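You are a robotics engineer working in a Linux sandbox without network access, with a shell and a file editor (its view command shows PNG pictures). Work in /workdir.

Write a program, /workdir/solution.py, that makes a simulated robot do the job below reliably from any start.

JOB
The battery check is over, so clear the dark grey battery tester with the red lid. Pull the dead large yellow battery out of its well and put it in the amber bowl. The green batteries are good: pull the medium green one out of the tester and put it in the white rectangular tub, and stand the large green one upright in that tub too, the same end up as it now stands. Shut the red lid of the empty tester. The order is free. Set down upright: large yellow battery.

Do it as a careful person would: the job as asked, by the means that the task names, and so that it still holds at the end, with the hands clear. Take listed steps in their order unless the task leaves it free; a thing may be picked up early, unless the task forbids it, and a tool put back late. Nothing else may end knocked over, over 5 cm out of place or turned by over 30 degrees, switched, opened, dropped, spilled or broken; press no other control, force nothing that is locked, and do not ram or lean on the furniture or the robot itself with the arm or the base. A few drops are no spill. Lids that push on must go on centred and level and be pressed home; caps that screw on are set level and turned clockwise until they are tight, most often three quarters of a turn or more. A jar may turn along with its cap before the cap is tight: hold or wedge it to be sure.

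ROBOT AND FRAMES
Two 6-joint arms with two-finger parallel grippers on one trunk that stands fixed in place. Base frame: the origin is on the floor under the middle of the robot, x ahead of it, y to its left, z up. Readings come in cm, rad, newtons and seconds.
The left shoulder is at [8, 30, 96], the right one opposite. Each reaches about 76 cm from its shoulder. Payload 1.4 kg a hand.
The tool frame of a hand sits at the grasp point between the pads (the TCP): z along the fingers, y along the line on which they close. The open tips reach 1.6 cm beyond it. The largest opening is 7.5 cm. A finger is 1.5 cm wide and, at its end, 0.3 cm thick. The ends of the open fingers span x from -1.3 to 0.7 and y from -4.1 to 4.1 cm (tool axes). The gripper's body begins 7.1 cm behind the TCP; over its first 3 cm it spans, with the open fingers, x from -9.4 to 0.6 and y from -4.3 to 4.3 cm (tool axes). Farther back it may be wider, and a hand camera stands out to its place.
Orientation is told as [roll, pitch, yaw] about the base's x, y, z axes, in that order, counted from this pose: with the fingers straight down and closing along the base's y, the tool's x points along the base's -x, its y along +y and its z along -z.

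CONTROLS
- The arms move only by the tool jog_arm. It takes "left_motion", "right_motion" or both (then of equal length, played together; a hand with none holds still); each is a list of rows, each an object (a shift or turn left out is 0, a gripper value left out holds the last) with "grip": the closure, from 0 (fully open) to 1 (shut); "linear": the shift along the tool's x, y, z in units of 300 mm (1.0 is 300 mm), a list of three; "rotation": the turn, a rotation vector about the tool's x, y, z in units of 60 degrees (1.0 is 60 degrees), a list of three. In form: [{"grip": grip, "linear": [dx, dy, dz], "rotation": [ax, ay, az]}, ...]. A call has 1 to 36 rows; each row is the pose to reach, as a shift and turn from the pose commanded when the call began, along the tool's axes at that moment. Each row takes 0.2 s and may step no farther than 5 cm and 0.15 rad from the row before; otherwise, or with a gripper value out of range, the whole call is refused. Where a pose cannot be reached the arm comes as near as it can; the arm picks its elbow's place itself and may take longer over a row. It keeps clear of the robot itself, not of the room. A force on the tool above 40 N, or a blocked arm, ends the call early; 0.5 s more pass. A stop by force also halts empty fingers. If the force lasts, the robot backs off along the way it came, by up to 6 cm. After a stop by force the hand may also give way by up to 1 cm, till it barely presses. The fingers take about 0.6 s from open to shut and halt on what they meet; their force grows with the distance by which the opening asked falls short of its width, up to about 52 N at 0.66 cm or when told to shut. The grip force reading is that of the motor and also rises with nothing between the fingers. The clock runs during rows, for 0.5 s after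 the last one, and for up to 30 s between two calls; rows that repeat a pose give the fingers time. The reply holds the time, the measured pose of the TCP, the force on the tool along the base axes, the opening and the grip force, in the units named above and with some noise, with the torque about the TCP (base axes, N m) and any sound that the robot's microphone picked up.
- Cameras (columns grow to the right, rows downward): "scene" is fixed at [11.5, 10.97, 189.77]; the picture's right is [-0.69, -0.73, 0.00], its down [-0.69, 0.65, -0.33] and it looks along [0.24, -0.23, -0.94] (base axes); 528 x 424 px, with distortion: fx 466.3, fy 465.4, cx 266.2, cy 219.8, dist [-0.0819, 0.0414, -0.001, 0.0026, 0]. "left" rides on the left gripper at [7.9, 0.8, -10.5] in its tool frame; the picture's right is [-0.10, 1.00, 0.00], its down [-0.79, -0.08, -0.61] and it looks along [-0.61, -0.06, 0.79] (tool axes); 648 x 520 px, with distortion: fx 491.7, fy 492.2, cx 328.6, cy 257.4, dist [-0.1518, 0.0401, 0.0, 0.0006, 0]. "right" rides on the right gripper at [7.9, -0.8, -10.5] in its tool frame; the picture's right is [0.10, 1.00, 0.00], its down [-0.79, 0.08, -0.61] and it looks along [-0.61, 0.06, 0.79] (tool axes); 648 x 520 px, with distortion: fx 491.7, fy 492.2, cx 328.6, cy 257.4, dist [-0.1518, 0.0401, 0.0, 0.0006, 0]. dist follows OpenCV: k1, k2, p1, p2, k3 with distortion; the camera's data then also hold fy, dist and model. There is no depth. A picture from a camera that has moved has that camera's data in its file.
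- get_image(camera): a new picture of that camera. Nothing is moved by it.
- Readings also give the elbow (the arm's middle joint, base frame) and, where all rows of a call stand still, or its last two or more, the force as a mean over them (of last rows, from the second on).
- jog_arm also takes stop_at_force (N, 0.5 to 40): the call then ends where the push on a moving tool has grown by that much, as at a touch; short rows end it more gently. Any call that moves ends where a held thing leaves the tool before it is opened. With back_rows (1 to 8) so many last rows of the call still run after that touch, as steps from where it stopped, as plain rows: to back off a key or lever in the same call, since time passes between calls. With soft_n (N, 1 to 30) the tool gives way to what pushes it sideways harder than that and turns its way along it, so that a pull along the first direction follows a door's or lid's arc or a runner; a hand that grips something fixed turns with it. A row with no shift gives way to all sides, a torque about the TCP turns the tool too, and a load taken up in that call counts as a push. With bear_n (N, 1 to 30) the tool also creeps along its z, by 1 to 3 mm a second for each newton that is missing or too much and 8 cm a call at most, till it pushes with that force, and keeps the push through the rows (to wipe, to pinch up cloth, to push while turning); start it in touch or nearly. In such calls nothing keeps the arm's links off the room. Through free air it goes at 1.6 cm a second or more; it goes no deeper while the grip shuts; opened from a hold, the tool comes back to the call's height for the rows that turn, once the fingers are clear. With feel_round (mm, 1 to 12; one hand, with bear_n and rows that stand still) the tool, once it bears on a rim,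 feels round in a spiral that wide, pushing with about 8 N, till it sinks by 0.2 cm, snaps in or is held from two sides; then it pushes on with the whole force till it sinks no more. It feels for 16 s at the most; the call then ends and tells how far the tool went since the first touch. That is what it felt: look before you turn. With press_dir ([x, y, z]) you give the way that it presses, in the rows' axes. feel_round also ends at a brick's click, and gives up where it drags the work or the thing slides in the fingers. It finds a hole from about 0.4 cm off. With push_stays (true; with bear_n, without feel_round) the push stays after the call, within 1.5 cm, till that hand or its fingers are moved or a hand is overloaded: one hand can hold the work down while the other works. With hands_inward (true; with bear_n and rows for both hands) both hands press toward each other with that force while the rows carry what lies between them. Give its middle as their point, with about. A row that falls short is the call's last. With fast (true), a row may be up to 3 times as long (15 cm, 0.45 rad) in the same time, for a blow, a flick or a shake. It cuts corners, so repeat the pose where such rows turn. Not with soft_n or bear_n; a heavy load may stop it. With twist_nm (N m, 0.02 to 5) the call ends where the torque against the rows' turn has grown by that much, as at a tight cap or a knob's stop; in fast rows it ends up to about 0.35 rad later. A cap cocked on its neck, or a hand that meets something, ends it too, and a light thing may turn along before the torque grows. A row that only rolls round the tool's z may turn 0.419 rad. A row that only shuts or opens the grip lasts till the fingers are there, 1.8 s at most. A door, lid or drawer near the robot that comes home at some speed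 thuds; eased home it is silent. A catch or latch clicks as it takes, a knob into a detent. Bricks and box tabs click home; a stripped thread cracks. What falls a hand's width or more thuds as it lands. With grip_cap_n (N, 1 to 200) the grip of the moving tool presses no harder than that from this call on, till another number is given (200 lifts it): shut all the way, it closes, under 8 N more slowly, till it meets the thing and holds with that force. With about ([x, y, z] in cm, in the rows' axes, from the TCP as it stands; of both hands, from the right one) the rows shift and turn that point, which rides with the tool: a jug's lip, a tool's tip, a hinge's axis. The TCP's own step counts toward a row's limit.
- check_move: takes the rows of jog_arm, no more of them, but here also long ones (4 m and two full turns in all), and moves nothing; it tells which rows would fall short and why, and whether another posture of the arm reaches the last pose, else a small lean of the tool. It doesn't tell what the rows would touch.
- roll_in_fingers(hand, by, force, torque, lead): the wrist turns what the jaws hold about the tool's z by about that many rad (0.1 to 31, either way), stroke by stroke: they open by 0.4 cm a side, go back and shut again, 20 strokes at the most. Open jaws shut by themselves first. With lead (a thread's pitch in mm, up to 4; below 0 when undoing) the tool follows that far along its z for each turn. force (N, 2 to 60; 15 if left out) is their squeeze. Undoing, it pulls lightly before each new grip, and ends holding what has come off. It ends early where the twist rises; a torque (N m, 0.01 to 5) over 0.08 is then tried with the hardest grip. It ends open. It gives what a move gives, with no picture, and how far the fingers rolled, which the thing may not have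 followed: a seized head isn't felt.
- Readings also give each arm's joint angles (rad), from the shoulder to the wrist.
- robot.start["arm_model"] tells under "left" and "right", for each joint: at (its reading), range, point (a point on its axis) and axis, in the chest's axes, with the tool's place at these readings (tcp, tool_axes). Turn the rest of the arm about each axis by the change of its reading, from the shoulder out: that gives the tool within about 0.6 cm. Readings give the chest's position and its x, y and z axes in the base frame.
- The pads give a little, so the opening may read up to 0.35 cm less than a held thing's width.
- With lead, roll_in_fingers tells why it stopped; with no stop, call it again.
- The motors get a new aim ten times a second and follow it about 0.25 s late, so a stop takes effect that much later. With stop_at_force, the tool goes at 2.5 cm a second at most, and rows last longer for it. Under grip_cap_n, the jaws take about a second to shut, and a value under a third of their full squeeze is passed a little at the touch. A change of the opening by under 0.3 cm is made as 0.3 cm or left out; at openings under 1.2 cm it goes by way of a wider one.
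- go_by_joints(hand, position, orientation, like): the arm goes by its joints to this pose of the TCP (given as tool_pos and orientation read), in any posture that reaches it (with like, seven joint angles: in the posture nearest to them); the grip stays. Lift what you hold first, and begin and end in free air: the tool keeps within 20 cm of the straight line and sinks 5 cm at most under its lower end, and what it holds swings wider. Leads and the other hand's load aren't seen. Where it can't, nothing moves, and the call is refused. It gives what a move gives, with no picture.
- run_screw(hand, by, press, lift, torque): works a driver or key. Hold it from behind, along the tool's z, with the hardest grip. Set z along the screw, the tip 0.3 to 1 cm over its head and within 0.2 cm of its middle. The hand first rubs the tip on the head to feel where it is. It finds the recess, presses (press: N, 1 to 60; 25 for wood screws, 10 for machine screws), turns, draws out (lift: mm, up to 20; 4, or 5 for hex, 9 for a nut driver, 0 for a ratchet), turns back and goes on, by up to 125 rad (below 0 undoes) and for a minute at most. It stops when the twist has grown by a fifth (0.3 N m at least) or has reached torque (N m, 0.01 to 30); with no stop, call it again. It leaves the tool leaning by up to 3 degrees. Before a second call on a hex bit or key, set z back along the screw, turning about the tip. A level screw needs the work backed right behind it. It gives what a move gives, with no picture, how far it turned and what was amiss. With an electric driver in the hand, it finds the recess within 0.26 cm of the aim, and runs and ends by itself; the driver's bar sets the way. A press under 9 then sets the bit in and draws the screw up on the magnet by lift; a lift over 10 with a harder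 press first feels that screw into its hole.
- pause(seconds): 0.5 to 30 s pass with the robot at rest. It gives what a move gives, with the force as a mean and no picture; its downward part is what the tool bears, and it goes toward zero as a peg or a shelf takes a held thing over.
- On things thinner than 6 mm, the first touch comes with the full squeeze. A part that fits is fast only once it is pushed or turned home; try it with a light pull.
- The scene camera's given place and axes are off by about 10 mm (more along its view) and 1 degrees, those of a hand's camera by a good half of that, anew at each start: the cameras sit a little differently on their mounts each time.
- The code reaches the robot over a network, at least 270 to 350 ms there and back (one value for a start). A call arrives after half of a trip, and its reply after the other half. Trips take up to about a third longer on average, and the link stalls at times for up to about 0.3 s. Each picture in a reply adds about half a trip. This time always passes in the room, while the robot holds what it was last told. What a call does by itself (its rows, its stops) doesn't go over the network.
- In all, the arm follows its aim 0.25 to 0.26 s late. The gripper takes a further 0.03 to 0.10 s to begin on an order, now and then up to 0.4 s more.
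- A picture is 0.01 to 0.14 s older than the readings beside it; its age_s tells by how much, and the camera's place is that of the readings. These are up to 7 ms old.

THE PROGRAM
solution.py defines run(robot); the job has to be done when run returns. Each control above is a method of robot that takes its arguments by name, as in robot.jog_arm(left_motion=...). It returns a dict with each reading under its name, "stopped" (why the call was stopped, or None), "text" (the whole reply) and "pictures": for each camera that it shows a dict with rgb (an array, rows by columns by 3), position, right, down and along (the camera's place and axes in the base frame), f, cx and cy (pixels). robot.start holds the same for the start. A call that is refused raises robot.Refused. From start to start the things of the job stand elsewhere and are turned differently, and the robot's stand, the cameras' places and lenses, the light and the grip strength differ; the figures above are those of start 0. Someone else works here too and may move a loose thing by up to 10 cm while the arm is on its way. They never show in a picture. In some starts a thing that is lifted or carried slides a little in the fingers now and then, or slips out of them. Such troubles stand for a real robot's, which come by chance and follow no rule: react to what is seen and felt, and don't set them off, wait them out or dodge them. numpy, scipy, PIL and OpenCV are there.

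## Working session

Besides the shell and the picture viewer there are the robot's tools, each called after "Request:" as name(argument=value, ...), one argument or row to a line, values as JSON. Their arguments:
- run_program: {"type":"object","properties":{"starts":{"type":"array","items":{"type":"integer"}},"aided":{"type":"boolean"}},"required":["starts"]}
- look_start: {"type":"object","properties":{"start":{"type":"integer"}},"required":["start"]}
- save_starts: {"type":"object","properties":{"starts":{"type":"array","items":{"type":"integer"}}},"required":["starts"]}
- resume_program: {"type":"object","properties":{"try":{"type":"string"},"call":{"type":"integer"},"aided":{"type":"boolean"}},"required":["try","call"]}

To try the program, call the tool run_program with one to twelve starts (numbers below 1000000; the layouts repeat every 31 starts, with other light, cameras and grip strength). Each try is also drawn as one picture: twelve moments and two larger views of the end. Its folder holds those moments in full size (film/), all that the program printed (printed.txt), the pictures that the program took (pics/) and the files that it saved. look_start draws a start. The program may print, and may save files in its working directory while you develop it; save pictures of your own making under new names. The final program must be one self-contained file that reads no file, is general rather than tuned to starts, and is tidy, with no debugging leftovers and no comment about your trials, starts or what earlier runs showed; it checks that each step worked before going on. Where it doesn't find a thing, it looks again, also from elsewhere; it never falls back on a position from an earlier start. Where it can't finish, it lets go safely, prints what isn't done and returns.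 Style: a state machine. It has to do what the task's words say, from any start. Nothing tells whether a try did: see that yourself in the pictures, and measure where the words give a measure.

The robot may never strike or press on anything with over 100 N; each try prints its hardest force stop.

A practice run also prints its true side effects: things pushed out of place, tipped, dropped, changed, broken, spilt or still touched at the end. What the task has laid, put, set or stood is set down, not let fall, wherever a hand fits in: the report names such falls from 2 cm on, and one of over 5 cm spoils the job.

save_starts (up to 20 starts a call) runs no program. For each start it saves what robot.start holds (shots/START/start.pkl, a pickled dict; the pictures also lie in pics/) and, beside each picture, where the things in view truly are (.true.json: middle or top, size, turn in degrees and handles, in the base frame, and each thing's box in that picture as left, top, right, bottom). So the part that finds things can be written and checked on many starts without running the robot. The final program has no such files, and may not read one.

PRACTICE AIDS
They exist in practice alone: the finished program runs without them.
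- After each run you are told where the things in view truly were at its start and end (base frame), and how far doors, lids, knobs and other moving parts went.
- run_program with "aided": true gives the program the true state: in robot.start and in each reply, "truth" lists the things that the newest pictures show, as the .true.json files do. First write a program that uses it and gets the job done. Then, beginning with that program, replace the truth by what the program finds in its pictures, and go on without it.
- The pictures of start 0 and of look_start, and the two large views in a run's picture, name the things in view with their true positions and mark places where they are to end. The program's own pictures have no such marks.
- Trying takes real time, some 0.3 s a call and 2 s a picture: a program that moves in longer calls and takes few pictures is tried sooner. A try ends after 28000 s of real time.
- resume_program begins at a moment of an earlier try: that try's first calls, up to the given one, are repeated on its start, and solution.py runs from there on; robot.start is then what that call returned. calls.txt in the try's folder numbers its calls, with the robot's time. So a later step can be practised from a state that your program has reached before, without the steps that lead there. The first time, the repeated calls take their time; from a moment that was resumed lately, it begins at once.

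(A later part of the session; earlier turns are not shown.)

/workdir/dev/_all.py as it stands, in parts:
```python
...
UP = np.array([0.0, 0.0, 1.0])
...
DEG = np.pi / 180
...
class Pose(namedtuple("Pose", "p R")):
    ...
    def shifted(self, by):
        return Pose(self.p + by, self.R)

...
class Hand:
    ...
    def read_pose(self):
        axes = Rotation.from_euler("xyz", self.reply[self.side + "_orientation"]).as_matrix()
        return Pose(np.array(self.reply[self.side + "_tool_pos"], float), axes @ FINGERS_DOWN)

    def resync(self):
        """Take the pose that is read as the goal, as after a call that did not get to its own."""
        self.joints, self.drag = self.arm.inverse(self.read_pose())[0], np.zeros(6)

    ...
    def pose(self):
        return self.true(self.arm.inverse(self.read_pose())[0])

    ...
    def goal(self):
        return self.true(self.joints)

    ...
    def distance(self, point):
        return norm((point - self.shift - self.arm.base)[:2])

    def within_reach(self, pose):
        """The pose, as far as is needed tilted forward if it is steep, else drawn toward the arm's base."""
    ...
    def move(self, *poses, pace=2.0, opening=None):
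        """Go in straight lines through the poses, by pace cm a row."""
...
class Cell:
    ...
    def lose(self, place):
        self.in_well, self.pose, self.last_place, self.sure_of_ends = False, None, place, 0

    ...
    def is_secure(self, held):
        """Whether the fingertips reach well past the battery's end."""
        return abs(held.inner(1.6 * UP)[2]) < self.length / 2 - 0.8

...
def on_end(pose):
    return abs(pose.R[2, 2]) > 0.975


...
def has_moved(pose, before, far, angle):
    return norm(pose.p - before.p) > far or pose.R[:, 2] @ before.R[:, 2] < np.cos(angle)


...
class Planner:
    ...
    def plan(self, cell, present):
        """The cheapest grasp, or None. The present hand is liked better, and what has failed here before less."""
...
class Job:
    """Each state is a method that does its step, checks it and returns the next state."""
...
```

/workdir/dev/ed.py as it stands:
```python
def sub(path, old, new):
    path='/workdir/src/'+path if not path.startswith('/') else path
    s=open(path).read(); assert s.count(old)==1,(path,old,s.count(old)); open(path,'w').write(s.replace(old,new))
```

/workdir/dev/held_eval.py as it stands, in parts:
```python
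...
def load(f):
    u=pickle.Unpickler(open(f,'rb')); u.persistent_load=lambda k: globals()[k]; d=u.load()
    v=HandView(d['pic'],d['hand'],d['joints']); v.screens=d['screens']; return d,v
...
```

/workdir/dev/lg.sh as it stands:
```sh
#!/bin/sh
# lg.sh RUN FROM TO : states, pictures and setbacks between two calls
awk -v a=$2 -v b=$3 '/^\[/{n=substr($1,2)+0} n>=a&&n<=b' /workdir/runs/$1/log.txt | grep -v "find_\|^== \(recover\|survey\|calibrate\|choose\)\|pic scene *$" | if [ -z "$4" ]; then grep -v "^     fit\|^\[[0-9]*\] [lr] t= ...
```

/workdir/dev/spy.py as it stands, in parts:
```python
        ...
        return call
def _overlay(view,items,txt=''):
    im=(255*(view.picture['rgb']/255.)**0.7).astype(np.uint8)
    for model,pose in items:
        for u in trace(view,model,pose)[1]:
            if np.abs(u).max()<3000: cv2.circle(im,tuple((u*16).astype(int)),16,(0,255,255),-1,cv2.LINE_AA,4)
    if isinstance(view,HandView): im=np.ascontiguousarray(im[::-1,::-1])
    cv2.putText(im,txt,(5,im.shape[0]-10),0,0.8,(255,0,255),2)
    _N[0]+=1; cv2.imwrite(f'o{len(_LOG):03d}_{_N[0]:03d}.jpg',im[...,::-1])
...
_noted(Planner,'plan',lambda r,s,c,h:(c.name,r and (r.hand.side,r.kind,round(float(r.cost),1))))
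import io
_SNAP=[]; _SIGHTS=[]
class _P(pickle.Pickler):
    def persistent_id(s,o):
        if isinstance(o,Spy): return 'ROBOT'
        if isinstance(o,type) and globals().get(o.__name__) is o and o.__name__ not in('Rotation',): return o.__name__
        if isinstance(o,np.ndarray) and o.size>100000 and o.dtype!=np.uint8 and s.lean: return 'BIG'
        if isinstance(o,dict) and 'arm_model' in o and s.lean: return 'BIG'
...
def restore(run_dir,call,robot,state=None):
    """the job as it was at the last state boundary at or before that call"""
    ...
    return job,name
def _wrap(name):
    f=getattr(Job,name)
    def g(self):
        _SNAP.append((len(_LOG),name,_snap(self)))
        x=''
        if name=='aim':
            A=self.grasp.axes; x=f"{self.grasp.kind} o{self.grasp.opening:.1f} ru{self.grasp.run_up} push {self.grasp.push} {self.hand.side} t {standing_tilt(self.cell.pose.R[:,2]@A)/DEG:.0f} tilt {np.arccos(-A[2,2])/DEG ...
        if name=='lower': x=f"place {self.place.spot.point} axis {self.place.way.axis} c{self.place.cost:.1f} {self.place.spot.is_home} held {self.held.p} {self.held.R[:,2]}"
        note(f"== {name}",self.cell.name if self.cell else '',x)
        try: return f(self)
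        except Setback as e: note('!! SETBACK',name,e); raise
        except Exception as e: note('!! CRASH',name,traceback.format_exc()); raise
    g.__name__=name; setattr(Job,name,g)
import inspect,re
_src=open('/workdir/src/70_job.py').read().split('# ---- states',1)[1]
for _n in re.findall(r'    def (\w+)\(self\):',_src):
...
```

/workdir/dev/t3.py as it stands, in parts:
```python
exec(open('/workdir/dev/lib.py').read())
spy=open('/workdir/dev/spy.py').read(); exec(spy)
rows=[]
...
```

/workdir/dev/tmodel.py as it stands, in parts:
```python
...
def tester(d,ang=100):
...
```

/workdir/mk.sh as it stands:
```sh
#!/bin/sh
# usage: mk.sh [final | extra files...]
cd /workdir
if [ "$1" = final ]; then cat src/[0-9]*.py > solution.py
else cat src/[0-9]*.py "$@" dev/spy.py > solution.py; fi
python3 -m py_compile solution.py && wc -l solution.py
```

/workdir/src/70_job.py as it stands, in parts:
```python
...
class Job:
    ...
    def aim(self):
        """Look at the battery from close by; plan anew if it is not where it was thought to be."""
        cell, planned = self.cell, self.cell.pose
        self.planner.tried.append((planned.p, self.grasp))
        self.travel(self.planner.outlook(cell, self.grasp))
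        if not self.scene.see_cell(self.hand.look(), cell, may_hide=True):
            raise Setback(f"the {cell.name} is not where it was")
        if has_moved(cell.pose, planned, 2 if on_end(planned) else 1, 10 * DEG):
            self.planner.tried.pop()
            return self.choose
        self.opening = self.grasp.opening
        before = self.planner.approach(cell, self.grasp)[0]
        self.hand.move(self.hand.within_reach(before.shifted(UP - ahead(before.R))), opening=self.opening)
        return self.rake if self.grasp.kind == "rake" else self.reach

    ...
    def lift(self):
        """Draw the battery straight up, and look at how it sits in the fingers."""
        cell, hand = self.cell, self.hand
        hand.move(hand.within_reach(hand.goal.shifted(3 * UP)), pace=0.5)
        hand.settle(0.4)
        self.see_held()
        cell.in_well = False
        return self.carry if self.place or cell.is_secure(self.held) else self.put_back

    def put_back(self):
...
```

View /workdir/v/a.png

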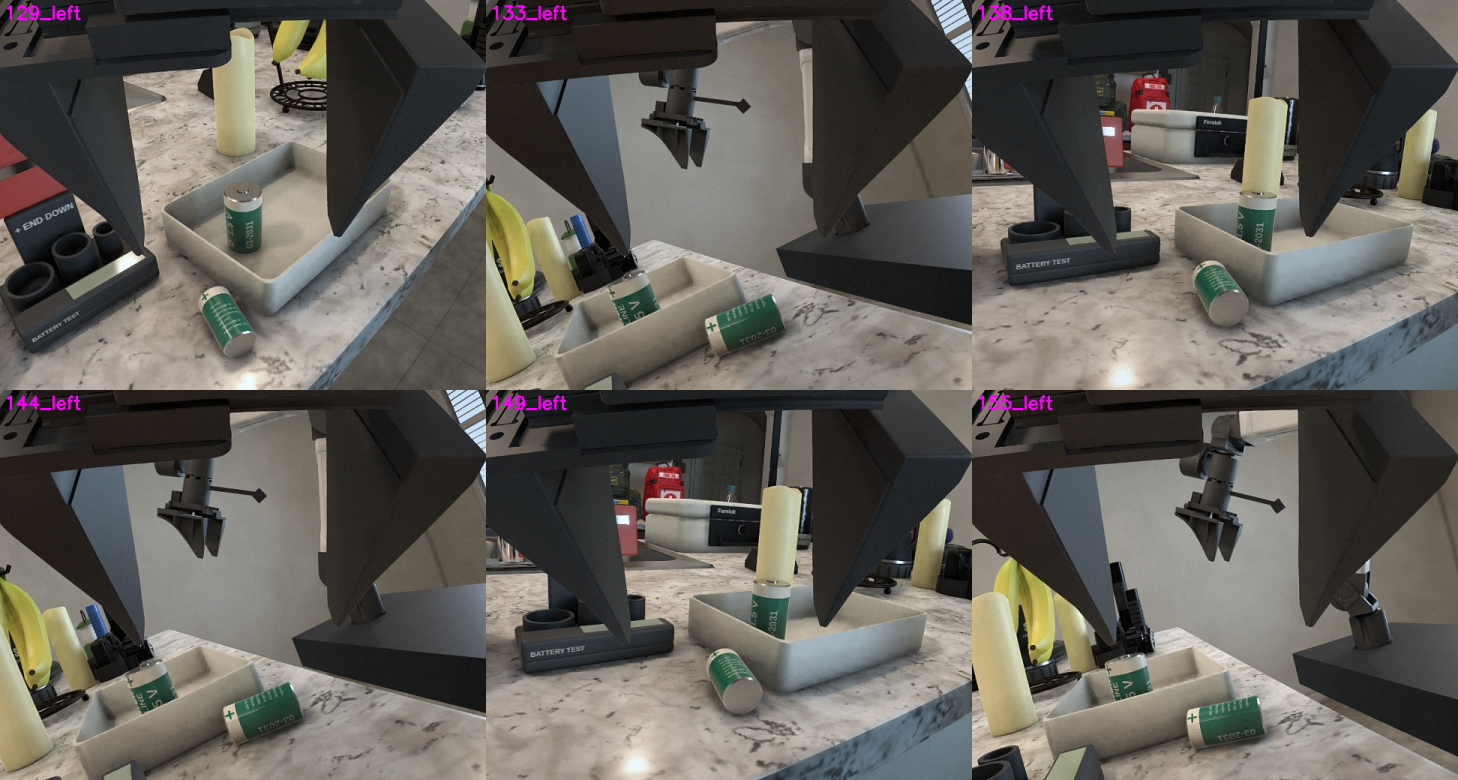

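Request:
resume_program(
  try="082_start1015",
  call=104,
  aided=true,
)

```text
start 1015: the program crashed; ended at 181 s after 0 calls; force stops 0; side effects: c cell1 was dropped, not set down; medium battery was let fall 9 cm into its place; picture: runs/087_start1015/film.png
truly, at the start (base frame, cm): large battery middle [52.0, 13.4, 95.6], turned -90.0 degrees; amber bowl middle [51.6, 28.3, 93.6], turned 89.0 degrees; medium battery middle [52.0, 9.2, 96.2], turned -90.0 degrees; battery tub middle [44.2, -8.8, 93.4], turned 91.0 degrees; large battery middle [36.3, 16.3, 94.4], turned 145.0 degrees; battery tester lid middle [55.4, 10.0, 101.3], turned to 100.0 degrees (shut 0.0, open 100.0); battery tester middle [51.2, 10.0, 95.0], turned -90.0 degrees; led candle middle [59.1, 47.4, 99.4], turned 10.0 degrees; headlamp band middle [54.0, -65.7, 93.1], its own corners [[48.3, -63.0, 91.5], [49.1, -55.4, 91.5], [49.1, -55.4, 94.7], [48.3, -63.0, 94.7]], 18% lying open; bunch of bananas middle [62.8, -42.6, 107.7], turned -90.0 degrees; banana stand middle [65.2, -40.8, 106.5], turned -90.0 degrees
truly, at the end (base frame, cm): large battery middle [53.2, 27.9, 95.0], turned -83.0 degrees; amber bowl middle [51.6, 28.3, 93.6], turned 89.0 degrees; medium battery middle [38.7, 3.7, 92.7], turned 73.0 degrees; battery tub middle [44.2, -8.9, 93.4], turned 92.0 degrees; large battery middle [44.6, -3.9, 94.8], turned 124.0 degrees; battery tester lid middle [55.2, 10.3, 101.3], turned to 100.0 degrees (shut 0.0, open 100.0); headlamp switch middle [46.7, -59.0, 98.2], slid to -0.0 (shut 0.0, open 0.2); headlamp head middle [46.0, -58.9, 95.0], turned to 0.0 degrees (shut 0.0, open 60.0); headlamp middle [50.4, -59.4, 95.8], turned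 -96.0 degrees; led candle middle [59.1, 47.4, 99.4], turned 10.0 degrees; led candle middle [59.4, -58.5, 100.6], turned 110.0 degrees; bunch of bananas middle [62.8, -42.6, 107.7], turned -90.0 degrees; headlamp band middle [54.0, -65.7, 93.1], its own corners [[48.3, -63.0, 91.5], [49.1, -55.4, 91.5], [49.1, -55.4, 94.7], [48.3, -63.0, 94.7]], 18% lying open; short flashlight middle [45.5, -75.7, 98.8], turned -160.0 degrees; banana stand middle [65.2, -40.8, 106.5], turned -90.0 degrees; battery tester middle [50.9, 10.2, 95.0], turned -88.0 degrees
truly, parts that move: battery tester lid turns from 0 (shut) to 100 (open) degrees: 100 at the start, 100 to 100 on the way, 100 at the end; soap pump head slides from 0 (shut) to 14 (open) mm: -0 at the start, -0 to -0 on the way, -0 at the end; headlamp switch slides from 0 (shut) to 2 (open) mm: -0 at the start, -0 to -0 on the way, -0 at the end; headlamp head turns from 0 (shut) to 60 (open) degrees: 0 at the start, 0 to 0 on the way, 0 at the end
Traceback (most recent call last):
  File "solution.py", line 2232, in run
    try: _run(Spy(robot))
         ~~~~^^^^^^^^^^^^
  File "solution.py", line 2107, in run
    Job(robot).run()
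    ~~~^^^^^^^
  File "solution.py", line 2112, in _init
    _Job_init(self,robot)
    ~~~~~~~~~^^^^^^^^^^^^
  File "solution.py", line 1650, in __init__
    self.hands = [Hand(robot, side) for side in ("left", "right")]
                  ~~~~^^^^^^^^^^^^^
  File "solution.py", line 191, in __init__
    self.told_mount = self.read_pose().inverse() @ camera_pose(robot.start["pictures"][side])
                                                               ~~~~~~~~~~~~~~~~~~~~~~~^^^^^^
KeyError: 'left'
```

Request:
resume_program(
  try="082_start809",
  call=95,
  aided=true,
)

```text
start 809: the program crashed; ended at 167 s after 0 calls; force stops 0; side effects: none; picture: runs/088_start809/film.png
truly, at the start (base frame, cm): large battery middle [67.0, 18.4, 95.6], turned -90.0 degrees; amber bowl middle [60.0, 37.0, 93.6], turned 85.0 degrees; medium battery middle [67.0, 14.2, 96.2], turned -90.0 degrees; battery tub middle [60.8, -12.8, 93.4], turned -81.0 degrees; large battery middle [54.0, 11.7, 94.4], turned -51.0 degrees; battery tester lid middle [70.4, 15.0, 101.3], turned to 100.0 degrees (shut 0.0, open 100.0); battery tester middle [66.2, 15.0, 95.0], turned -90.0 degrees; led candle middle [75.6, -12.7, 99.3], turned 60.0 degrees; led candle middle [74.1, 52.4, 99.4], turned 10.0 degrees; headlamp band middle [69.0, -60.7, 93.1], its own corners [[63.3, -58.0, 91.5], [64.1, -50.4, 91.5], [64.1, -50.4, 94.7], [63.3, -58.0, 94.7]], 18% lying open; bunch of bananas middle [77.8, -37.6, 107.7], turned -90.0 degrees; banana stand middle [80.2, -35.8, 106.5], turned -90.0 degrees
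truly, at the end (base frame, cm): large battery middle [68.7, 29.4, 93.0], turned -107.0 degrees; amber bowl middle [60.0, 37.0, 93.6], turned 85.0 degrees; medium battery middle [66.7, 14.3, 96.2], turned -88.0 degrees; battery tub middle [60.8, -12.8, 93.4], turned -81.0 degrees; large battery middle [60.3, -8.9, 94.8], turned -77.0 degrees; battery tester lid middle [70.1, 15.2, 101.3], turned to 100.0 degrees (shut 0.0, open 100.0); headlamp switch middle [61.7, -54.0, 98.2], slid to -0.0 (shut 0.0, open 0.2); headlamp head middle [61.0, -53.9, 95.0], turned to 0.0 degrees (shut 0.0, open 60.0); headlamp middle [65.4, -54.4, 95.8], turned -96.0 degrees; tail cap middle [60.5, -70.7, 107.2], turned -160.0 degrees; short flashlight switch middle [59.9, -68.9, 95.8], slid to -0.0 (shut 0.0, open 0.2)
truly, parts that move: battery tester lid turns from 0 (shut) to 100 (open) degrees: 100 at the start, 100 to 100 on the way, 100 at the end; headlamp switch slides from 0 (shut) to 2 (open) mm: -0 at the start, -0 to -0 on the way, -0 at the end; headlamp head turns from 0 (shut) to 60 (open) degrees: 0 at the start, 0 to 0 on the way, 0 at the end; tap lever turns from 0 (shut) to 35 (open) degrees: 0 at the start, 0 to 0 on the way, 0 at the end; short flashlight switch slides from 0 (shut) to 2 (open) mm: -0 at the start, -0 to -0 on the way, -0 at the end
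Traceback (most recent call last):
  File "solution.py", line 2232, in run
    try: _run(Spy(robot))
         ~~~~^^^^^^^^^^^^
  File "solution.py", line 2107, in run
    Job(robot).run()
    ~~~^^^^^^^
  File "solution.py", line 2112, in _init
    _Job_init(self,robot)
    ~~~~~~~~~^^^^^^^^^^^^
  File "solution.py", line 1650, in __init__
    self.hands = [Hand(robot, side) for side in ("left", "right")]
                  ~~~~^^^^^^^^^^^^^
  File "solution.py", line 191, in __init__
    self.told_mount = self.read_pose().inverse() @ camera_pose(robot.start["pictures"][side])
                                                               ~~~~~~~~~~~~~~~~~~~~~~~^^^^^^
KeyError: 'left'
```

```bash
cd /workdir && for f in $(grep -l "== put_back" runs/*/log.txt); do echo "--- $f"; awk '/== lift/{buf=""} {buf=buf"\n"$0} /== put_back/{print buf; c=9; next} c>0{print; c--}' $f | grep -v "find_\|^     fit\|^$\|== survey\|== calib\|== choose" | cut -c1-170 | head -14; done 2>/dev/null | head -150
```

```text
--- runs/050_start38/log.txt
== lift large green battery 
[1] r t=78 n=7 read=[ 36.89 -15.04  98.54] F=[ 2.2  0.4 -2.1] w=3.21 gf=51.0  
[2] r t=80 n=1 read=[ 37.35 -14.82  99.37] F=[-0.5  0.  -2.7] w=3.33 gf=0.4  
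[3] pic right 
== put_back large green battery 
[4] r t=82 n=3 read=[ 37.78 -14.62  99.33] F=[2.1 0.9 3.1] w=3.15 gf=50.9  
[5] r t=84 n=3 read=[ 38.34 -14.34  99.3 ] F=[4.  2.4 4.5] w=3.15 gf=50.9  
[6] r t=85 n=3 read=[ 38.32 -14.44  99.25] F=[0.3 1.4 3. ] w=5.85 gf=0.0  
[7] r t=88 n=7 read=[ 36.34 -15.18 103.6 ] F=[ 1.2  0.5 -2.4] w=5.85 gf=0.1  
[8] r t=89 n=4 read=[ 33.56 -16.31 107.21] F=[ 0.6  1.7 -0.7] w=7.5 gf=0.1  
[9] r t=94 n=18 read=[ 27.24 -42.13 109.22] F=[ 0.8 -0.9  0.9] w=7.5 gf=0.1  
[10] pic scene 
--- runs/053_start50/log.txt
== lift medium green battery 
[150] r t=266 n=7 read=[52.17  0.67 97.66] F=[-5.9 -3.9 -4.1] w=2.45 gf=57.2  
[151] r t=268 n=1 read=[52.33  0.71 97.88] F=[-5.9 -3.5 -2.6] w=2.45 gf=56.8  
[152] r t=269 n=1 read=[52.38  0.86 98.16] F=[4.  3.  1.2] w=2.45 gf=57.0  
[153] pic right 
== put_back medium green battery 
[154] r t=271 n=3 read=[52.45  0.93 97.15] F=[4.7 2.3 1.8] w=2.45 gf=57.2  
[155] r t=272 n=3 read=[52.71  1.11 97.16] F=[5.9 3.7 3.1] w=2.45 gf=57.0  
[156] r t=274 n=3 read=[52.73  1.13 97.15] F=[4.5 3.2 4.9] w=2.45 gf=56.6  
[157] r t=276 n=3 read=[52.75  1.09 97.18] F=[0.2 0.1 0.5] w=5.14 gf=0.1  
[158] r t=278 n=7 read=[ 51.38   0.1  101.51] F=[-0.6 -0.9 -2.7] w=5.14 gf=0.0  
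[159] r t=280 n=5 read=[ 48.99  -1.7  107.16] F=[ 0.4  0.  -2.1] w=7.49 gf=0.0  
[160] r t=286 n=22 read=[ 26.13 -45.6  109.1 ] F=[ 3.6 -0.4  3.9] w=7.49 gf=0.0  
[161] pic scene 
--- runs/054_start66/log.txt
== lift medium green battery 
[200] r t=376 n=7 read=[49.99 -0.27 95.9 ] F=[-2.3 -1.9 -2.9] w=2.46 gf=54.9  
[201] r t=377 n=1 read=[50.23 -0.32 96.31] F=[5.2 2.8 0.7] w=2.4 gf=56.8  
[202] pic right 
== put_back medium green battery 
[203] r t=380 n=3 read=[50.15 -0.25 95.85] F=[2.1 1.1 1.2] w=2.4 gf=57.2  
[204] r t=381 n=3 read=[50.45  0.04 95.81] F=[7.6 4.2 4.5] w=2.4 gf=56.6  
[205] r t=383 n=3 read=[50.62  0.09 95.77] F=[5.2 3.5 4.5] w=2.4 gf=57.3  
[206] r t=385 n=3 read=[50.59  0.03 95.68] F=[1.5 0.5 2.4] w=5.1 gf=0.0  
[207] r t=387 n=7 read=[48.9  -1.08 99.51] F=[-4.3 -3.8 -3.8] w=5.1 gf=0.1  
[208] r t=389 n=5 read=[ 46.61  -2.78 105.39] F=[ 0.5 -1.1 -2. ] w=7.51 gf=0.0  
[209] r t=394 n=21 read=[ 25.77 -42.31 108.  ] F=[3.  1.1 3.8] w=7.51 gf=0.2  
[210] pic scene 
--- runs/073_start201/log.txt
== lift large green battery 
[65] r t=143 n=7 read=[51.95  2.69 98.91] F=[-4.9 -3.5  0.2] w=3.15 gf=53.3  
[66] r t=144 n=1 read=[52.02  2.78 99.1 ] F=[-0.9 -0.7 -0.3] w=3.15 gf=53.0  
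[67] r t=145 n=1 read=[52.09  2.86 99.14] F=[4.  2.4 0.7] w=3.15 gf=53.1  
[68] r t=146 n=1 read=[52.23  2.82 99.05] F=[7.9 7.1 0.9] w=3.15 gf=53.0  
[69] r t=147 n=1 read=[52.2   2.9  99.19] F=[3.  1.7 0.5] w=3.15 gf=52.8  
[70] pic right large[51.8, 2.3, 94.6]
== put_back large green battery 
[71] r t=150 n=3 read=[52.25  2.98 99.05] F=[5.5 5.5 0.7] w=3.15 gf=52.8  
[72] r t=151 n=3 read=[52.35  2.99 99.02] F=[5.  4.2 3. ] w=3.15 gf=52.7  
[73] r t=152 n=3 read=[52.46  3.13 98.99] F=[4.6 2.7 3.7] w=3.15 gf=53.5  
[74] r t=155 n=3 read=[52.47  3.1  98.98] F=[-0.9  0.6  0.7] w=5.85 gf=0.0  
[75] r t=157 n=7 read=[ 51.21   2.22 103.04] F=[-0.5 -0.4 -1.9] w=5.85 gf=0.0  
[76] r t=159 n=4 read=[ 48.69   0.5  107.71] F=[-5.1 -3.8 -5.3] w=7.5 gf=0.0  
--- runs/074_start239/log.txt
== lift large green battery 
[33] r t=76 n=7 read=[48.01 10.02 97.26] F=[-0.7 -0.3 -0.2] w=3.01 gf=56.0  
[34] r t=77 n=1 read=[47.91  9.81 97.28] F=[-4.7 -2.7 -2.9] w=3.01 gf=56.2  
[35] r t=78 n=1 read=[47.94  9.74 97.42] F=[-3.9 -3.6 -3.1] w=3.01 gf=56.1  
[36] r t=79 n=1 read=[47.99  9.99 97.8 ] F=[-4.6 -5.3 -5.3] w=3.01 gf=56.5  
[37] pic right large[47.0, 10.1, 95.0]
== put_back large green battery 
[38] r t=81 n=3 read=[48.03  9.91 97.3 ] F=[5.1 5.5 1.8] w=3.01 gf=56.6  
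[39] r t=82 n=3 read=[48.16 10.02 97.26] F=[5.7 4.6 2.2] w=3.01 gf=55.9  
[40] r t=84 n=3 read=[48.3  10.29 97.2 ] F=[6.2 6.  4.2] w=2.99 gf=56.3  
[41] r t=86 n=3 read=[48.35 10.24 97.18] F=[4.2 3.5 3.1] w=5.81 gf=0.1  
[42] r t=88 n=7 read=[ 47.18   9.12 101.21] F=[-2.5 -3.3 -3. ] w=5.81 gf=0.0  
[43] r t=89 n=4 read=[ 45.11   7.   105.92] F=[ 3.6  2.5 -0.7] w=7.5 gf=0.0  
[44] r t=95 n=23 read=[ 28.13 -42.02 108.48] F=[-0.7  2.1 -1.2] w=7.5 gf=0.1  
--- runs/076_start235/log.txt
== lift medium green battery 
[1] r t=122 n=7 read=[ 56.44   4.93 101.43] F=[-6.2 -4.9 -4.1] w=2.37 gf=57.4  
[2] pic right bowl[57.1, 23.2, 93.6] large[43.9, -12.8, 94.8] large[57.0, 8.4, 95.6] lid[60.4, 5.0, 101.3]a100.0 medium[57.0, 4.2, 96.5] tester[56.1, 5.0, 95.0] tub[42.8,
== put_back medium green battery 
[3] r t=124 n=3 read=[ 56.61   5.04 101.2 ] F=[3.7 4.  4.6] w=2.37 gf=57.0  
[4] r t=126 n=3 read=[ 56.61   5.14 101.19] F=[3. 3. 5.] w=2.37 gf=57.3  
[5] r t=128 n=3 read=[ 56.51   5.07 100.65] F=[0.9 0.7 1.1] w=3.36 gf=0.0  
[6] r t=130 n=7 read=[ 54.89   4.8  105.29] F=[-4.6 -4.9 -4.9] w=3.36 gf=0.1  
[7] r t=132 n=4 read=[ 52.29   2.94 107.55] F=[5.2 4.4 2.2] w=7.47 gf=0.1  
[8] r t=137 n=25 read=[ 25.23 -45.48 109.43] F=[ 2.2 -0.7  3.1] w=7.47 gf=0.1  
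[9] pic scene large[57.1, 8.5, 95.6] lid[60.6, 5.1, 101.3]a100.0 medium[57.2, 4.4, 96.2]
== lift medium green battery 
[59] r t=225 n=7 read=[ 56.42   5.1  101.42] F=[-6.5 -4.8 -3.9] w=2.37 gf=57.1  
[60] pic right lid[60.3, 5.2, 101.3]a100.0 medium[56.9, 4.3, 96.4]t2 tester[56.0, 5.1, 95.0]
--- runs/080_start283/log.txt
== lift large yellow battery 
[1] l t=138 n=7 read=[66.98 18.   99.4 ] F=[-4.7  1.3 -2.2] w=3.18 gf=56.1  
[2] l t=139 n=1 read=[66.89 17.96 99.49] F=[-2.6  1.4 -2. ] w=3.16 gf=56.5  
[3] l t=140 n=1 read=[67.07 18.04 99.5 ] F=[ 7.2 -1.5  0. ] w=3.16 gf=57.2  
[4] l t=141 n=1 read=[67.07 18.15 99.56] F=[11.4 -2.8  1.3] w=3.16 gf=57.0  
[5] l t=142 n=1 read=[67.1  18.17 99.9 ] F=[ 6.7 -1.7 -2.8] w=3.16 gf=57.3  
[6] pic left bowl[65.9, 33.1, 93.6] large[61.4, -9.6, 94.8] large[66.6, 18.4, 96.0]t1 lid[70.1, 15.2, 101.3]a100.0 medium[66.7, 14.2, 96.2] tester[65.9, 15.0, 95.0] tub[6
== put_back large yellow battery 
[7] l t=146 n=3 read=[67.05 18.15 99.76] F=[10.3 -3.3  1.7] w=3.16 gf=57.1  
[8] l t=147 n=3 read=[67.06 18.1  99.49] F=[ 6.3 -1.2  2.2] w=3.16 gf=57.2  
[9] l t=149 n=3 read=[67.22 18.07 99.49] F=[ 6.5 -1.5  2.7] w=3.16 gf=57.2  
[10] l t=150 n=3 read=[67.38 18.05 99.5 ] F=[ 4.9 -0.6  1.5] w=4.04 gf=0.1  
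[11] l t=152 n=7 read=[ 66.05  18.32 104.41] F=[-0.6 -0.5 -3.2] w=4.04 gf=0.0  
[12] l t=154 n=4 read=[ 62.97  18.89 107.58] F=[ 1.5 -0.4  0.3] w=7.44 gf=0.0  
--- runs/081_start252/log.txt
== lift medium green battery 
[166] r t=294 n=7 read=[57.91  4.5  96.01] F=[-7.1 -4.6 -3.4] w=2.39 gf=57.2  
[167] r t=295 n=1 read=[57.94  4.55 96.12] F=[-10.2  -6.9  -3.6] w=2.39 gf=57.1  
[168] r t=296 n=1 read=[58.01  4.79 96.13] F=[ 0.4 -0.2 -1.7] w=2.39 gf=57.8  
[169] r t=297 n=1 read=[58.02  4.71 96.19] F=[ 4.6  2.5 -0.2] w=2.39 gf=56.9  
[170] r t=298 n=1 read=[57.98  4.69 96.31] F=[ 3.3  2.4 -0.7] w=2.39 gf=56.9  
[171] pic right medium[57.3, 5.6, 94.8]t1
== put_back medium green battery 
[172] r t=301 n=3 read=[58.    4.68 95.94] F=[7.5 5.4 0.9] w=2.39 gf=57.2  
[173] r t=302 n=3 read=[58.01  4.86 95.38] F=[12.5  8.5  3.1] w=2.39 gf=57.2  
[174] r t=304 n=3 read=[58.3   4.84 95.32] F=[11.6  7.8  3.2] w=2.39 gf=56.5  
[175] r t=305 n=3 read=[58.36  4.98 95.25] F=[6.2 4.5 3.1] w=2.39 gf=57.0  
[176] r t=307 n=3 read=[58.23  4.9  94.9 ] F=[ 1.   1.8 -0.3] w=5.09 gf=0.1  
[177] r t=309 n=7 read=[56.93  4.3  99.17] F=[-2.5 -4.4 -3.7] w=5.09 gf=0.1  
--- runs/081_start255/log.txt
== lift medium green battery 
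[64] r t=112 n=7 read=[ 56.85  -5.65 100.25] F=[-7.2 -2.2 -3.4] w=2.42 gf=51.2  
[65] r t=113 n=1 read=[ 56.99  -5.59 100.54] F=[-6.8 -3.7 -3.6] w=2.53 gf=0.1  
[66] pic right medium[56.8, -5.7, 96.2]
== put_back medium green battery 
[67] r t=116 n=3 read=[ 57.3   -5.47 100.93] F=[-0.3  0.1  0.3] w=0.0 gf=39.1 stopped in row 1 (right hand): the held thing left the tool; the commanded pose is now the m
[68] r t=117 n=3 read=[ 57.21  -5.54 101.06] F=[-4.4 -2.3 -2.4] w=3.3 gf=0.1  
[69] r t=119 n=4 read=[ 54.64  -6.75 106.76] F=[-0.7 -0.2 -2.5] w=7.46 gf=0.1  
[70] r t=124 n=20 read=[ 25.28 -43.83 108.83] F=[2.9 0.4 3.1] w=7.46 gf=0.1  
[71] pic scene 
```

```bash
cd /workdir && cat > dev/fresh.py <<'E'


_Job_init=Job.__init__
def _init(self,robot):
    now=robot.start; first=now['clock']<175
    robot.start=pickle.load(open('/workdir/runs/083_start%s/log.pkl'%('809' if first else '1015'),'rb'))[0]
    _Job_init(self,robot)
    for h in self.hands: h.reply=now; h.command=h.read_pose(); h.resync()
    out,done={True:(('large yellow battery','large green battery'),('large green battery',)),
              False:([c.name for c in self.cells],('large green battery','large yellow battery'))}[first]
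    for c in self.cells:
        if c.name in out: c.lose(None); c.times_taken=1
        if c.name in done: c.set_down=True
    if os.path.exists('/workdir/dev/short'): self.CELL_TRIES=7; self.LID_TRIES=0
Job.__init__=_init
E
touch dev/short; ./mk.sh dev/fresh.py
```

```text
2237 solution.py
```

Request:
resume_program(
  try="082_start1015",
  call=104,
  aided=true,
)

```text
start 1015: the program ran to its end; ended at 325 s after 62 calls; force stops 0; side effects: none; picture: runs/089_start1015/film.png
truly, at the start (base frame, cm): large battery middle [52.0, 13.4, 95.6], turned -90.0 degrees; amber bowl middle [51.6, 28.3, 93.6], turned 89.0 degrees; medium battery middle [52.0, 9.2, 96.2], turned -90.0 degrees; battery tub middle [44.2, -8.8, 93.4], turned 91.0 degrees; large battery middle [36.3, 16.3, 94.4], turned 145.0 degrees; battery tester lid middle [55.4, 10.0, 101.3], turned to 100.0 degrees (shut 0.0, open 100.0); battery tester middle [51.2, 10.0, 95.0], turned -90.0 degrees; led candle middle [59.1, 47.4, 99.4], turned 10.0 degrees; headlamp band middle [54.0, -65.7, 93.1], its own corners [[48.3, -63.0, 91.5], [49.1, -55.4, 91.5], [49.1, -55.4, 94.7], [48.3, -63.0, 94.7]], 18% lying open; bunch of bananas middle [62.8, -42.6, 107.7], turned -90.0 degrees; banana stand middle [65.2, -40.8, 106.5], turned -90.0 degrees
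truly, at the end (base frame, cm): large battery middle [53.2, 27.9, 95.0], turned -83.0 degrees; amber bowl middle [51.6, 28.3, 93.6], turned 89.0 degrees; medium battery middle [44.6, -13.3, 93.1], turned 161.0 degrees; battery tub middle [44.2, -8.9, 93.4], turned 92.0 degrees; large battery middle [44.6, -3.9, 94.8], turned 124.0 degrees; battery tester lid middle [55.2, 10.3, 101.3], turned to 100.0 degrees (shut 0.0, open 100.0); headlamp switch middle [46.7, -59.0, 98.2], slid to -0.0 (shut 0.0, open 0.2); headlamp head middle [46.0, -58.9, 95.0], turned to 0.0 degrees (shut 0.0, open 60.0); headlamp middle [50.4, -59.4, 95.8], turned -96.0 degrees; led candle middle [59.1, 47.4, 99.4], turned 10.0 degrees; led candle middle [59.4, -58.5, 100.6], turned 110.0 degrees; bunch of bananas middle [62.8, -42.6, 107.7], turned -90.0 degrees; headlamp band middle [54.0, -65.7, 93.1], its own corners [[48.3, -63.0, 91.5], [49.1, -55.4, 91.5], [49.1, -55.4, 94.7], [48.3, -63.0, 94.7]], 18% lying open; short flashlight middle [45.5, -75.7, 98.8], turned -160.0 degrees; banana stand middle [65.2, -40.8, 106.5], turned -90.0 degrees; battery tester middle [50.9, 10.2, 95.0], turned -88.0 degrees
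truly, parts that move: battery tester lid turns from 0 (shut) to 100 (open) degrees: 100 at the start, 100 to 100 on the way, 100 at the end; headlamp switch slides from 0 (shut) to 2 (open) mm: -0 at the start, -0 to -0 on the way, -0 at the end; headlamp head turns from 0 (shut) to 60 (open) degrees: 0 at the start, 0 to 0 on the way, 0 at the end; two-way radio weather key slides from 0 (shut) to 2 (open) mm: -0 at the start, -0 to -0 on the way, -0 at the end; two-way radio seven key slides from 0 (shut) to 1 (open) mm: -0 at the start, -0 to -0 on the way, -0 at the end; two-way radio four key slides from 0 (shut) to 1 (open) mm: -0 at the start, -0 to -0 on the way, -0 at the end; two-way radio one key slides from 0 (shut) to 1 (open) mm: -0 at the start, -0 to -0 on the way, -0 at the end; two-way radio eight key slides from 0 (shut) to 1 (open) mm: -0 at the start, -0 to -0 on the way, -0 at the end
Not done: the lid is not shut
```

Request:
resume_program(
  try="082_start809",
  call=95,
  aided=true,
)

```text
start 809: the program ran to its end; ended at 398 s after 114 calls; force stops 0; side effects: none; picture: runs/090_start809/film.png
truly, at the start (base frame, cm): large battery middle [67.0, 18.4, 95.6], turned -90.0 degrees; amber bowl middle [60.0, 37.0, 93.6], turned 85.0 degrees; medium battery middle [67.0, 14.2, 96.2], turned -90.0 degrees; battery tub middle [60.8, -12.8, 93.4], turned -81.0 degrees; large battery middle [54.0, 11.7, 94.4], turned -51.0 degrees; battery tester lid middle [70.4, 15.0, 101.3], turned to 100.0 degrees (shut 0.0, open 100.0); battery tester middle [66.2, 15.0, 95.0], turned -90.0 degrees; led candle middle [75.6, -12.7, 99.3], turned 60.0 degrees; led candle middle [74.1, 52.4, 99.4], turned 10.0 degrees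; headlamp band middle [69.0, -60.7, 93.1], its own corners [[63.3, -58.0, 91.5], [64.1, -50.4, 91.5], [64.1, -50.4, 94.7], [63.3, -58.0, 94.7]], 18% lying open; bunch of bananas middle [77.8, -37.6, 107.7], turned -90.0 degrees; banana stand middle [80.2, -35.8, 106.5], turned -90.0 degrees
truly, at the end (base frame, cm): large battery middle [68.7, 29.4, 93.0], turned -107.0 degrees; amber bowl middle [60.0, 37.0, 93.6], turned 85.0 degrees; medium battery middle [53.0, 3.0, 92.7], turned -119.0 degrees; battery tub middle [60.8, -13.1, 93.4], turned -82.0 degrees; large battery middle [60.4, -9.1, 94.8], turned -78.0 degrees; battery tester lid middle [70.1, 15.2, 101.3], turned to 100.0 degrees (shut 0.0, open 100.0); headlamp switch middle [61.7, -54.0, 98.2], slid to -0.0 (shut 0.0, open 0.2); headlamp head middle [61.0, -53.9, 95.0], turned to 0.0 degrees (shut 0.0, open 60.0); headlamp middle [65.4, -54.4, 95.8], turned -96.0 degrees; tail cap middle [60.5, -70.7, 107.2], turned -160.0 degrees; short flashlight switch middle [59.9, -68.9, 95.8], slid to -0.0 (shut 0.0, open 0.2)
truly, parts that move: battery tester lid turns from 0 (shut) to 100 (open) degrees: 100 at the start, 100 to 100 on the way, 100 at the end; headlamp switch slides from 0 (shut) to 2 (open) mm: -0 at the start, -0 to -0 on the way, -0 at the end; headlamp head turns from 0 (shut) to 60 (open) degrees: 0 at the start, 0 to 0 on the way, 0 at the end; short flashlight switch slides from 0 (shut) to 2 (open) mm: -0 at the start, -0 to -0 on the way, -0 at the end; tap lever turns from 0 (shut) to 35 (open) degrees: 0 at the start, 0 to 0 on the way, 0 at the end; two-way radio weather key slides from 0 (shut) to 2 (open) mm: -0 at the start, -0 to -0 on the way, -0 at the end; two-way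 radio talk key slides from 0 (shut) to 2 (open) mm: -0 at the start, -0 to -0 on the way, -0 at the end
choose: no hand can take the large yellow battery
carry: the left arm stopped: stopped in row 6 (left hand): the held thing left the tool; the commanded pose is now the measured one
Not done: the large yellow battery is not set down upright in the bowl; the medium green battery is not set down in the tub; the lid is not shut
```

```bash
cd /workdir; dev/lg.sh 089_start1015 0 80 all | grep -v "^\[[0-9]*\] [lr] t=" | grep -A2 "== aim\|plan" | cut -c1-200 | head -40; echo; dev/lg.sh 090_start809 0 70 | head -50
```

```text
     plan ('medium green', ('left', 'ends', 2.9))
== aim medium green ends o7.5 ruNone push None left t -174 tilt 46 yaw -101 slope 4 skew 87 at [39.77  6.47 92.86] up [ 0.96 -0.29  0.04]
[21] pic left 
     fit [39.62  6.52 92.76] up=[ 0.95 -0.3   0.01] f=0.84 

[3] pic scene bowl[60.0, 37.0, 93.6] large[60.3, -8.9, 94.8] large[68.7, 29.4, 93.0]t90 lid[70.1, 15.2, 101.3]a100.0 medium[66.7, 14.3, 96.2] tub[60.8, -12.8, 93.4]
[5] pic left tester[65.9, 15.1, 95.0]
[7] pic left 
     end_evidence 0.21
     end_evidence -0.14
[11] pic right 
[13] pic right 
== examine large yellow 
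[16] pic right 
     end_evidence -0.25
[18] pic right 
     end_evidence 0.27
[20] pic right 
     end_evidence 0.43
     plan ('large yellow', ('left', 'rake', 39.4))
== aim large yellow rake o0.0 ru-0.7 push [-1.42 -4.27  0.  ] left t -28 tilt 53 yaw 25 slope -11 skew 52 at [67.99 28.65 93.24] up [-0.95  0.32 -0.05]
[24] pic left 
     end_evidence 0.42
     plan ('large yellow', None)
!! SETBACK choose no hand can take the large yellow
     plan ('medium green', ('left', 'top', 5.7))
== aim medium green top o3.9 ruNone push None left t 55 tilt 55 yaw -14 slope 0 skew 0 at [65.72 12.89 96.2 ] up [0. 0. 1.]
[30] pic left 
== reach medium green 
[36] pic left 
== close medium green 
== lift medium green 
[41] pic left lid[70.0, 15.2, 101.3]a100.0 medium[66.8, 14.3, 99.1]t1 tester[65.8, 15.1, 95.0]
== carry medium green 
     route [([ 65.05,  13.31, 100.75]), ([ 56.04,  -1.15, 100.74]), ([ 49.15, -12.22, 100.74]), ([ 47.03, -15.62,  99.54])]
[43] l t=256 n=20 read=[ 62.7    7.07 100.81] F=[-0.2 -1.2  0.3] w=0.0 gf=41.9 stopped in row 6 (left hand): the held thing left the tool; 
!! SETBACK carry the left arm stopped: stopped in row 6 (left hand): the held thing left the tool; 
[48] pic scene large[60.3, -9.0, 94.8] medium[63.8, -1.0, 92.7]t90 tub[60.8, -12.9, 93.4]
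== search medium green 
     patches [([62.63, -2.06])]
[51] pic right 
     end_evidence 0.84
[54] pic left 
     end_evidence 0.21
     end_evidence -0.01
     plan ('medium green', ('left', 'rake', 20.7))
== aim medium green rake o0.0 ru-0.7 push [-0.69  4.45  0.  ] left t 142 tilt 55 yaw -28 slope 0 skew 36 at [62.77 -2.55 92.75] up [0.99 0.15 0.05]
[57] pic left 
     end_evidence 0.22
== rake medium green 
[69] pic scene large[60.4, -9.1, 94.8] medium[62.9, 2.5, 92.7]t90 tub[60.8, -13.1, 93.4]
== search medium green 
     patches [([61.78,  1.45])]
```

```bash
cd /workdir && python3 - <<'E'
import sys; sys.path.insert(0,'/workdir/dev')
from ed import sub
sub('70_job.py','''        """Look at the battery from close by; plan anew if it is not where it was thought to be."""
        cell, planned = self.cell, self.cell.pose
''','''        """Look at the battery from close by; plan anew if it is not where it was thought to be.

        Each posture of the arm shows it a little elsewhere, so more is put up with after each new plan.
        """
        cell, planned, slack = self.cell, self.cell.pose, 1 + self.tries.pop("plan", 0)
''')
sub('70_job.py','''        if has_moved(cell.pose, planned, 2 if on_end(planned) else 1, 10 * DEG):
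            self.planner.tried.pop()
''','''        if has_moved(cell.pose, planned, slack + on_end(planned), slack * 10 * DEG):
            self.planner.tried.pop()
            self.tries["plan"] = slack
''')
sub('70_job.py','''        """Draw the battery straight up, and look at how it sits in the fingers."""
''','''        """Draw the battery straight up, and look at how it sits in the fingers.

        One that has slid is put back, unless it is out of its well: there it would land on the rim and topple.
        """
''')
sub('70_job.py','''        cell.in_well = False
        return self.carry if self.place or cell.is_secure(self.held) else self.put_back
''','''        risen = (hand.pose @ self.held).p[2] - cell.pose.p[2]
        may_go_back, cell.in_well = not (self.place or (cell.in_well and risen > 1.1)), False
        if may_go_back and not cell.is_secure(self.held):
            return self.put_back
        if risen < 2:
            hand.move(hand.within_reach(hand.goal.shifted(1.5 * UP)), pace=0.5)
        return self.carry
''')
E
cat dev/lib.py | head -40; cat > dev/t19.py <<'E'
import sys,time; sys.path.insert(0,'/workdir/dev')
import subprocess
src=''.join(open(f).read() for f in sorted(__import__('glob').glob('/workdir/src/[0-9]*.py')))+open('/workdir/dev/spy.py').read().split('def _overlay')[0]
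full=open('/workdir/dev/spy.py').read()
src+='import io\n'+full[full.index('class _P('):full.index('def _wrap')]
exec(compile(src,'all','exec'))
note=lambda *a:None
class R: start={}
job,name=restore('090_start809',24,R(),'choose')
sc,pl=job.scene,job.planner; cell=job.cells[1]; print(name,cell.pose.p,cell.pose.R[:,2],'bowl',sc.bowl.pose.p,'tester',sc.tester.pose.p, 'dist',job.hands[0].distance(cell.pose.p))
E
python3 dev/t19.py
```

```text
import glob,pickle,sys,os,json,time
src=''.join(open(f).read() for f in sorted(glob.glob('/workdir/src/[0-8]*.py')))
exec(compile(src,'/workdir/dev/_all.py','exec')); open('/workdir/dev/_all.py','w').write(src)
np.set_printoptions(precision=2,suppress=True,linewidth=200)
class Fake:
    class Refused(Exception): pass
    def __init__(s,st): s.start=pickle.load(open(f'/workdir/shots/{st%31}/start.pkl','rb')) if isinstance(st,int) else st
def mosaic(ims,cols,out='/workdir/v/a.png',scale=1):
    ims=list(ims); h=max(i.shape[0] for i in ims); w=max(i.shape[1] for i in ims)
    ims=[np.pad(i,((0,h-i.shape[0]),(0,w-i.shape[1]),(0,0))) for i in ims]
    while len(ims)%cols: ims.append(ims[0]*0)
    M=np.vstack([np.hstack(ims[i:i+cols]) for i in range(0,len(ims),cols)])
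    if scale!=1: M=cv2.resize(M,None,fx=scale,fy=scale,interpolation=cv2.INTER_AREA if scale<1 else cv2.INTER_CUBIC)
    cv2.imwrite(out,M[...,::-1])
def overlay(view,items,txt='',gamma=0.7):
    im=(255*(view.picture['rgb']/255.)**gamma).astype(np.uint8)
    for model,pose in items:
        for u in trace(view,model,pose)[1]:
            if np.abs(u).max()<3000: cv2.circle(im,tuple((u*16).astype(int)),16,(0,255,255),-1,cv2.LINE_AA,4)
    if isinstance(view,HandView): im=np.ascontiguousarray(im[::-1,::-1])
    cv2.putText(im,txt,(5,im.shape[0]-10),0,0.7,(255,0,255),2)
    return im
def load_pic(path):
    d=json.load(open(path+'.json')); d['rgb']=cv2.imread(path+'.png')[...,::-1].copy(); return d
choose [66.55 28.29 93.17] [-0.96  0.27 -0.  ] bowl [59.   35.25 91.4 ] tester [68.69 13.76 91.4 ] dist 63.59871943024204
```

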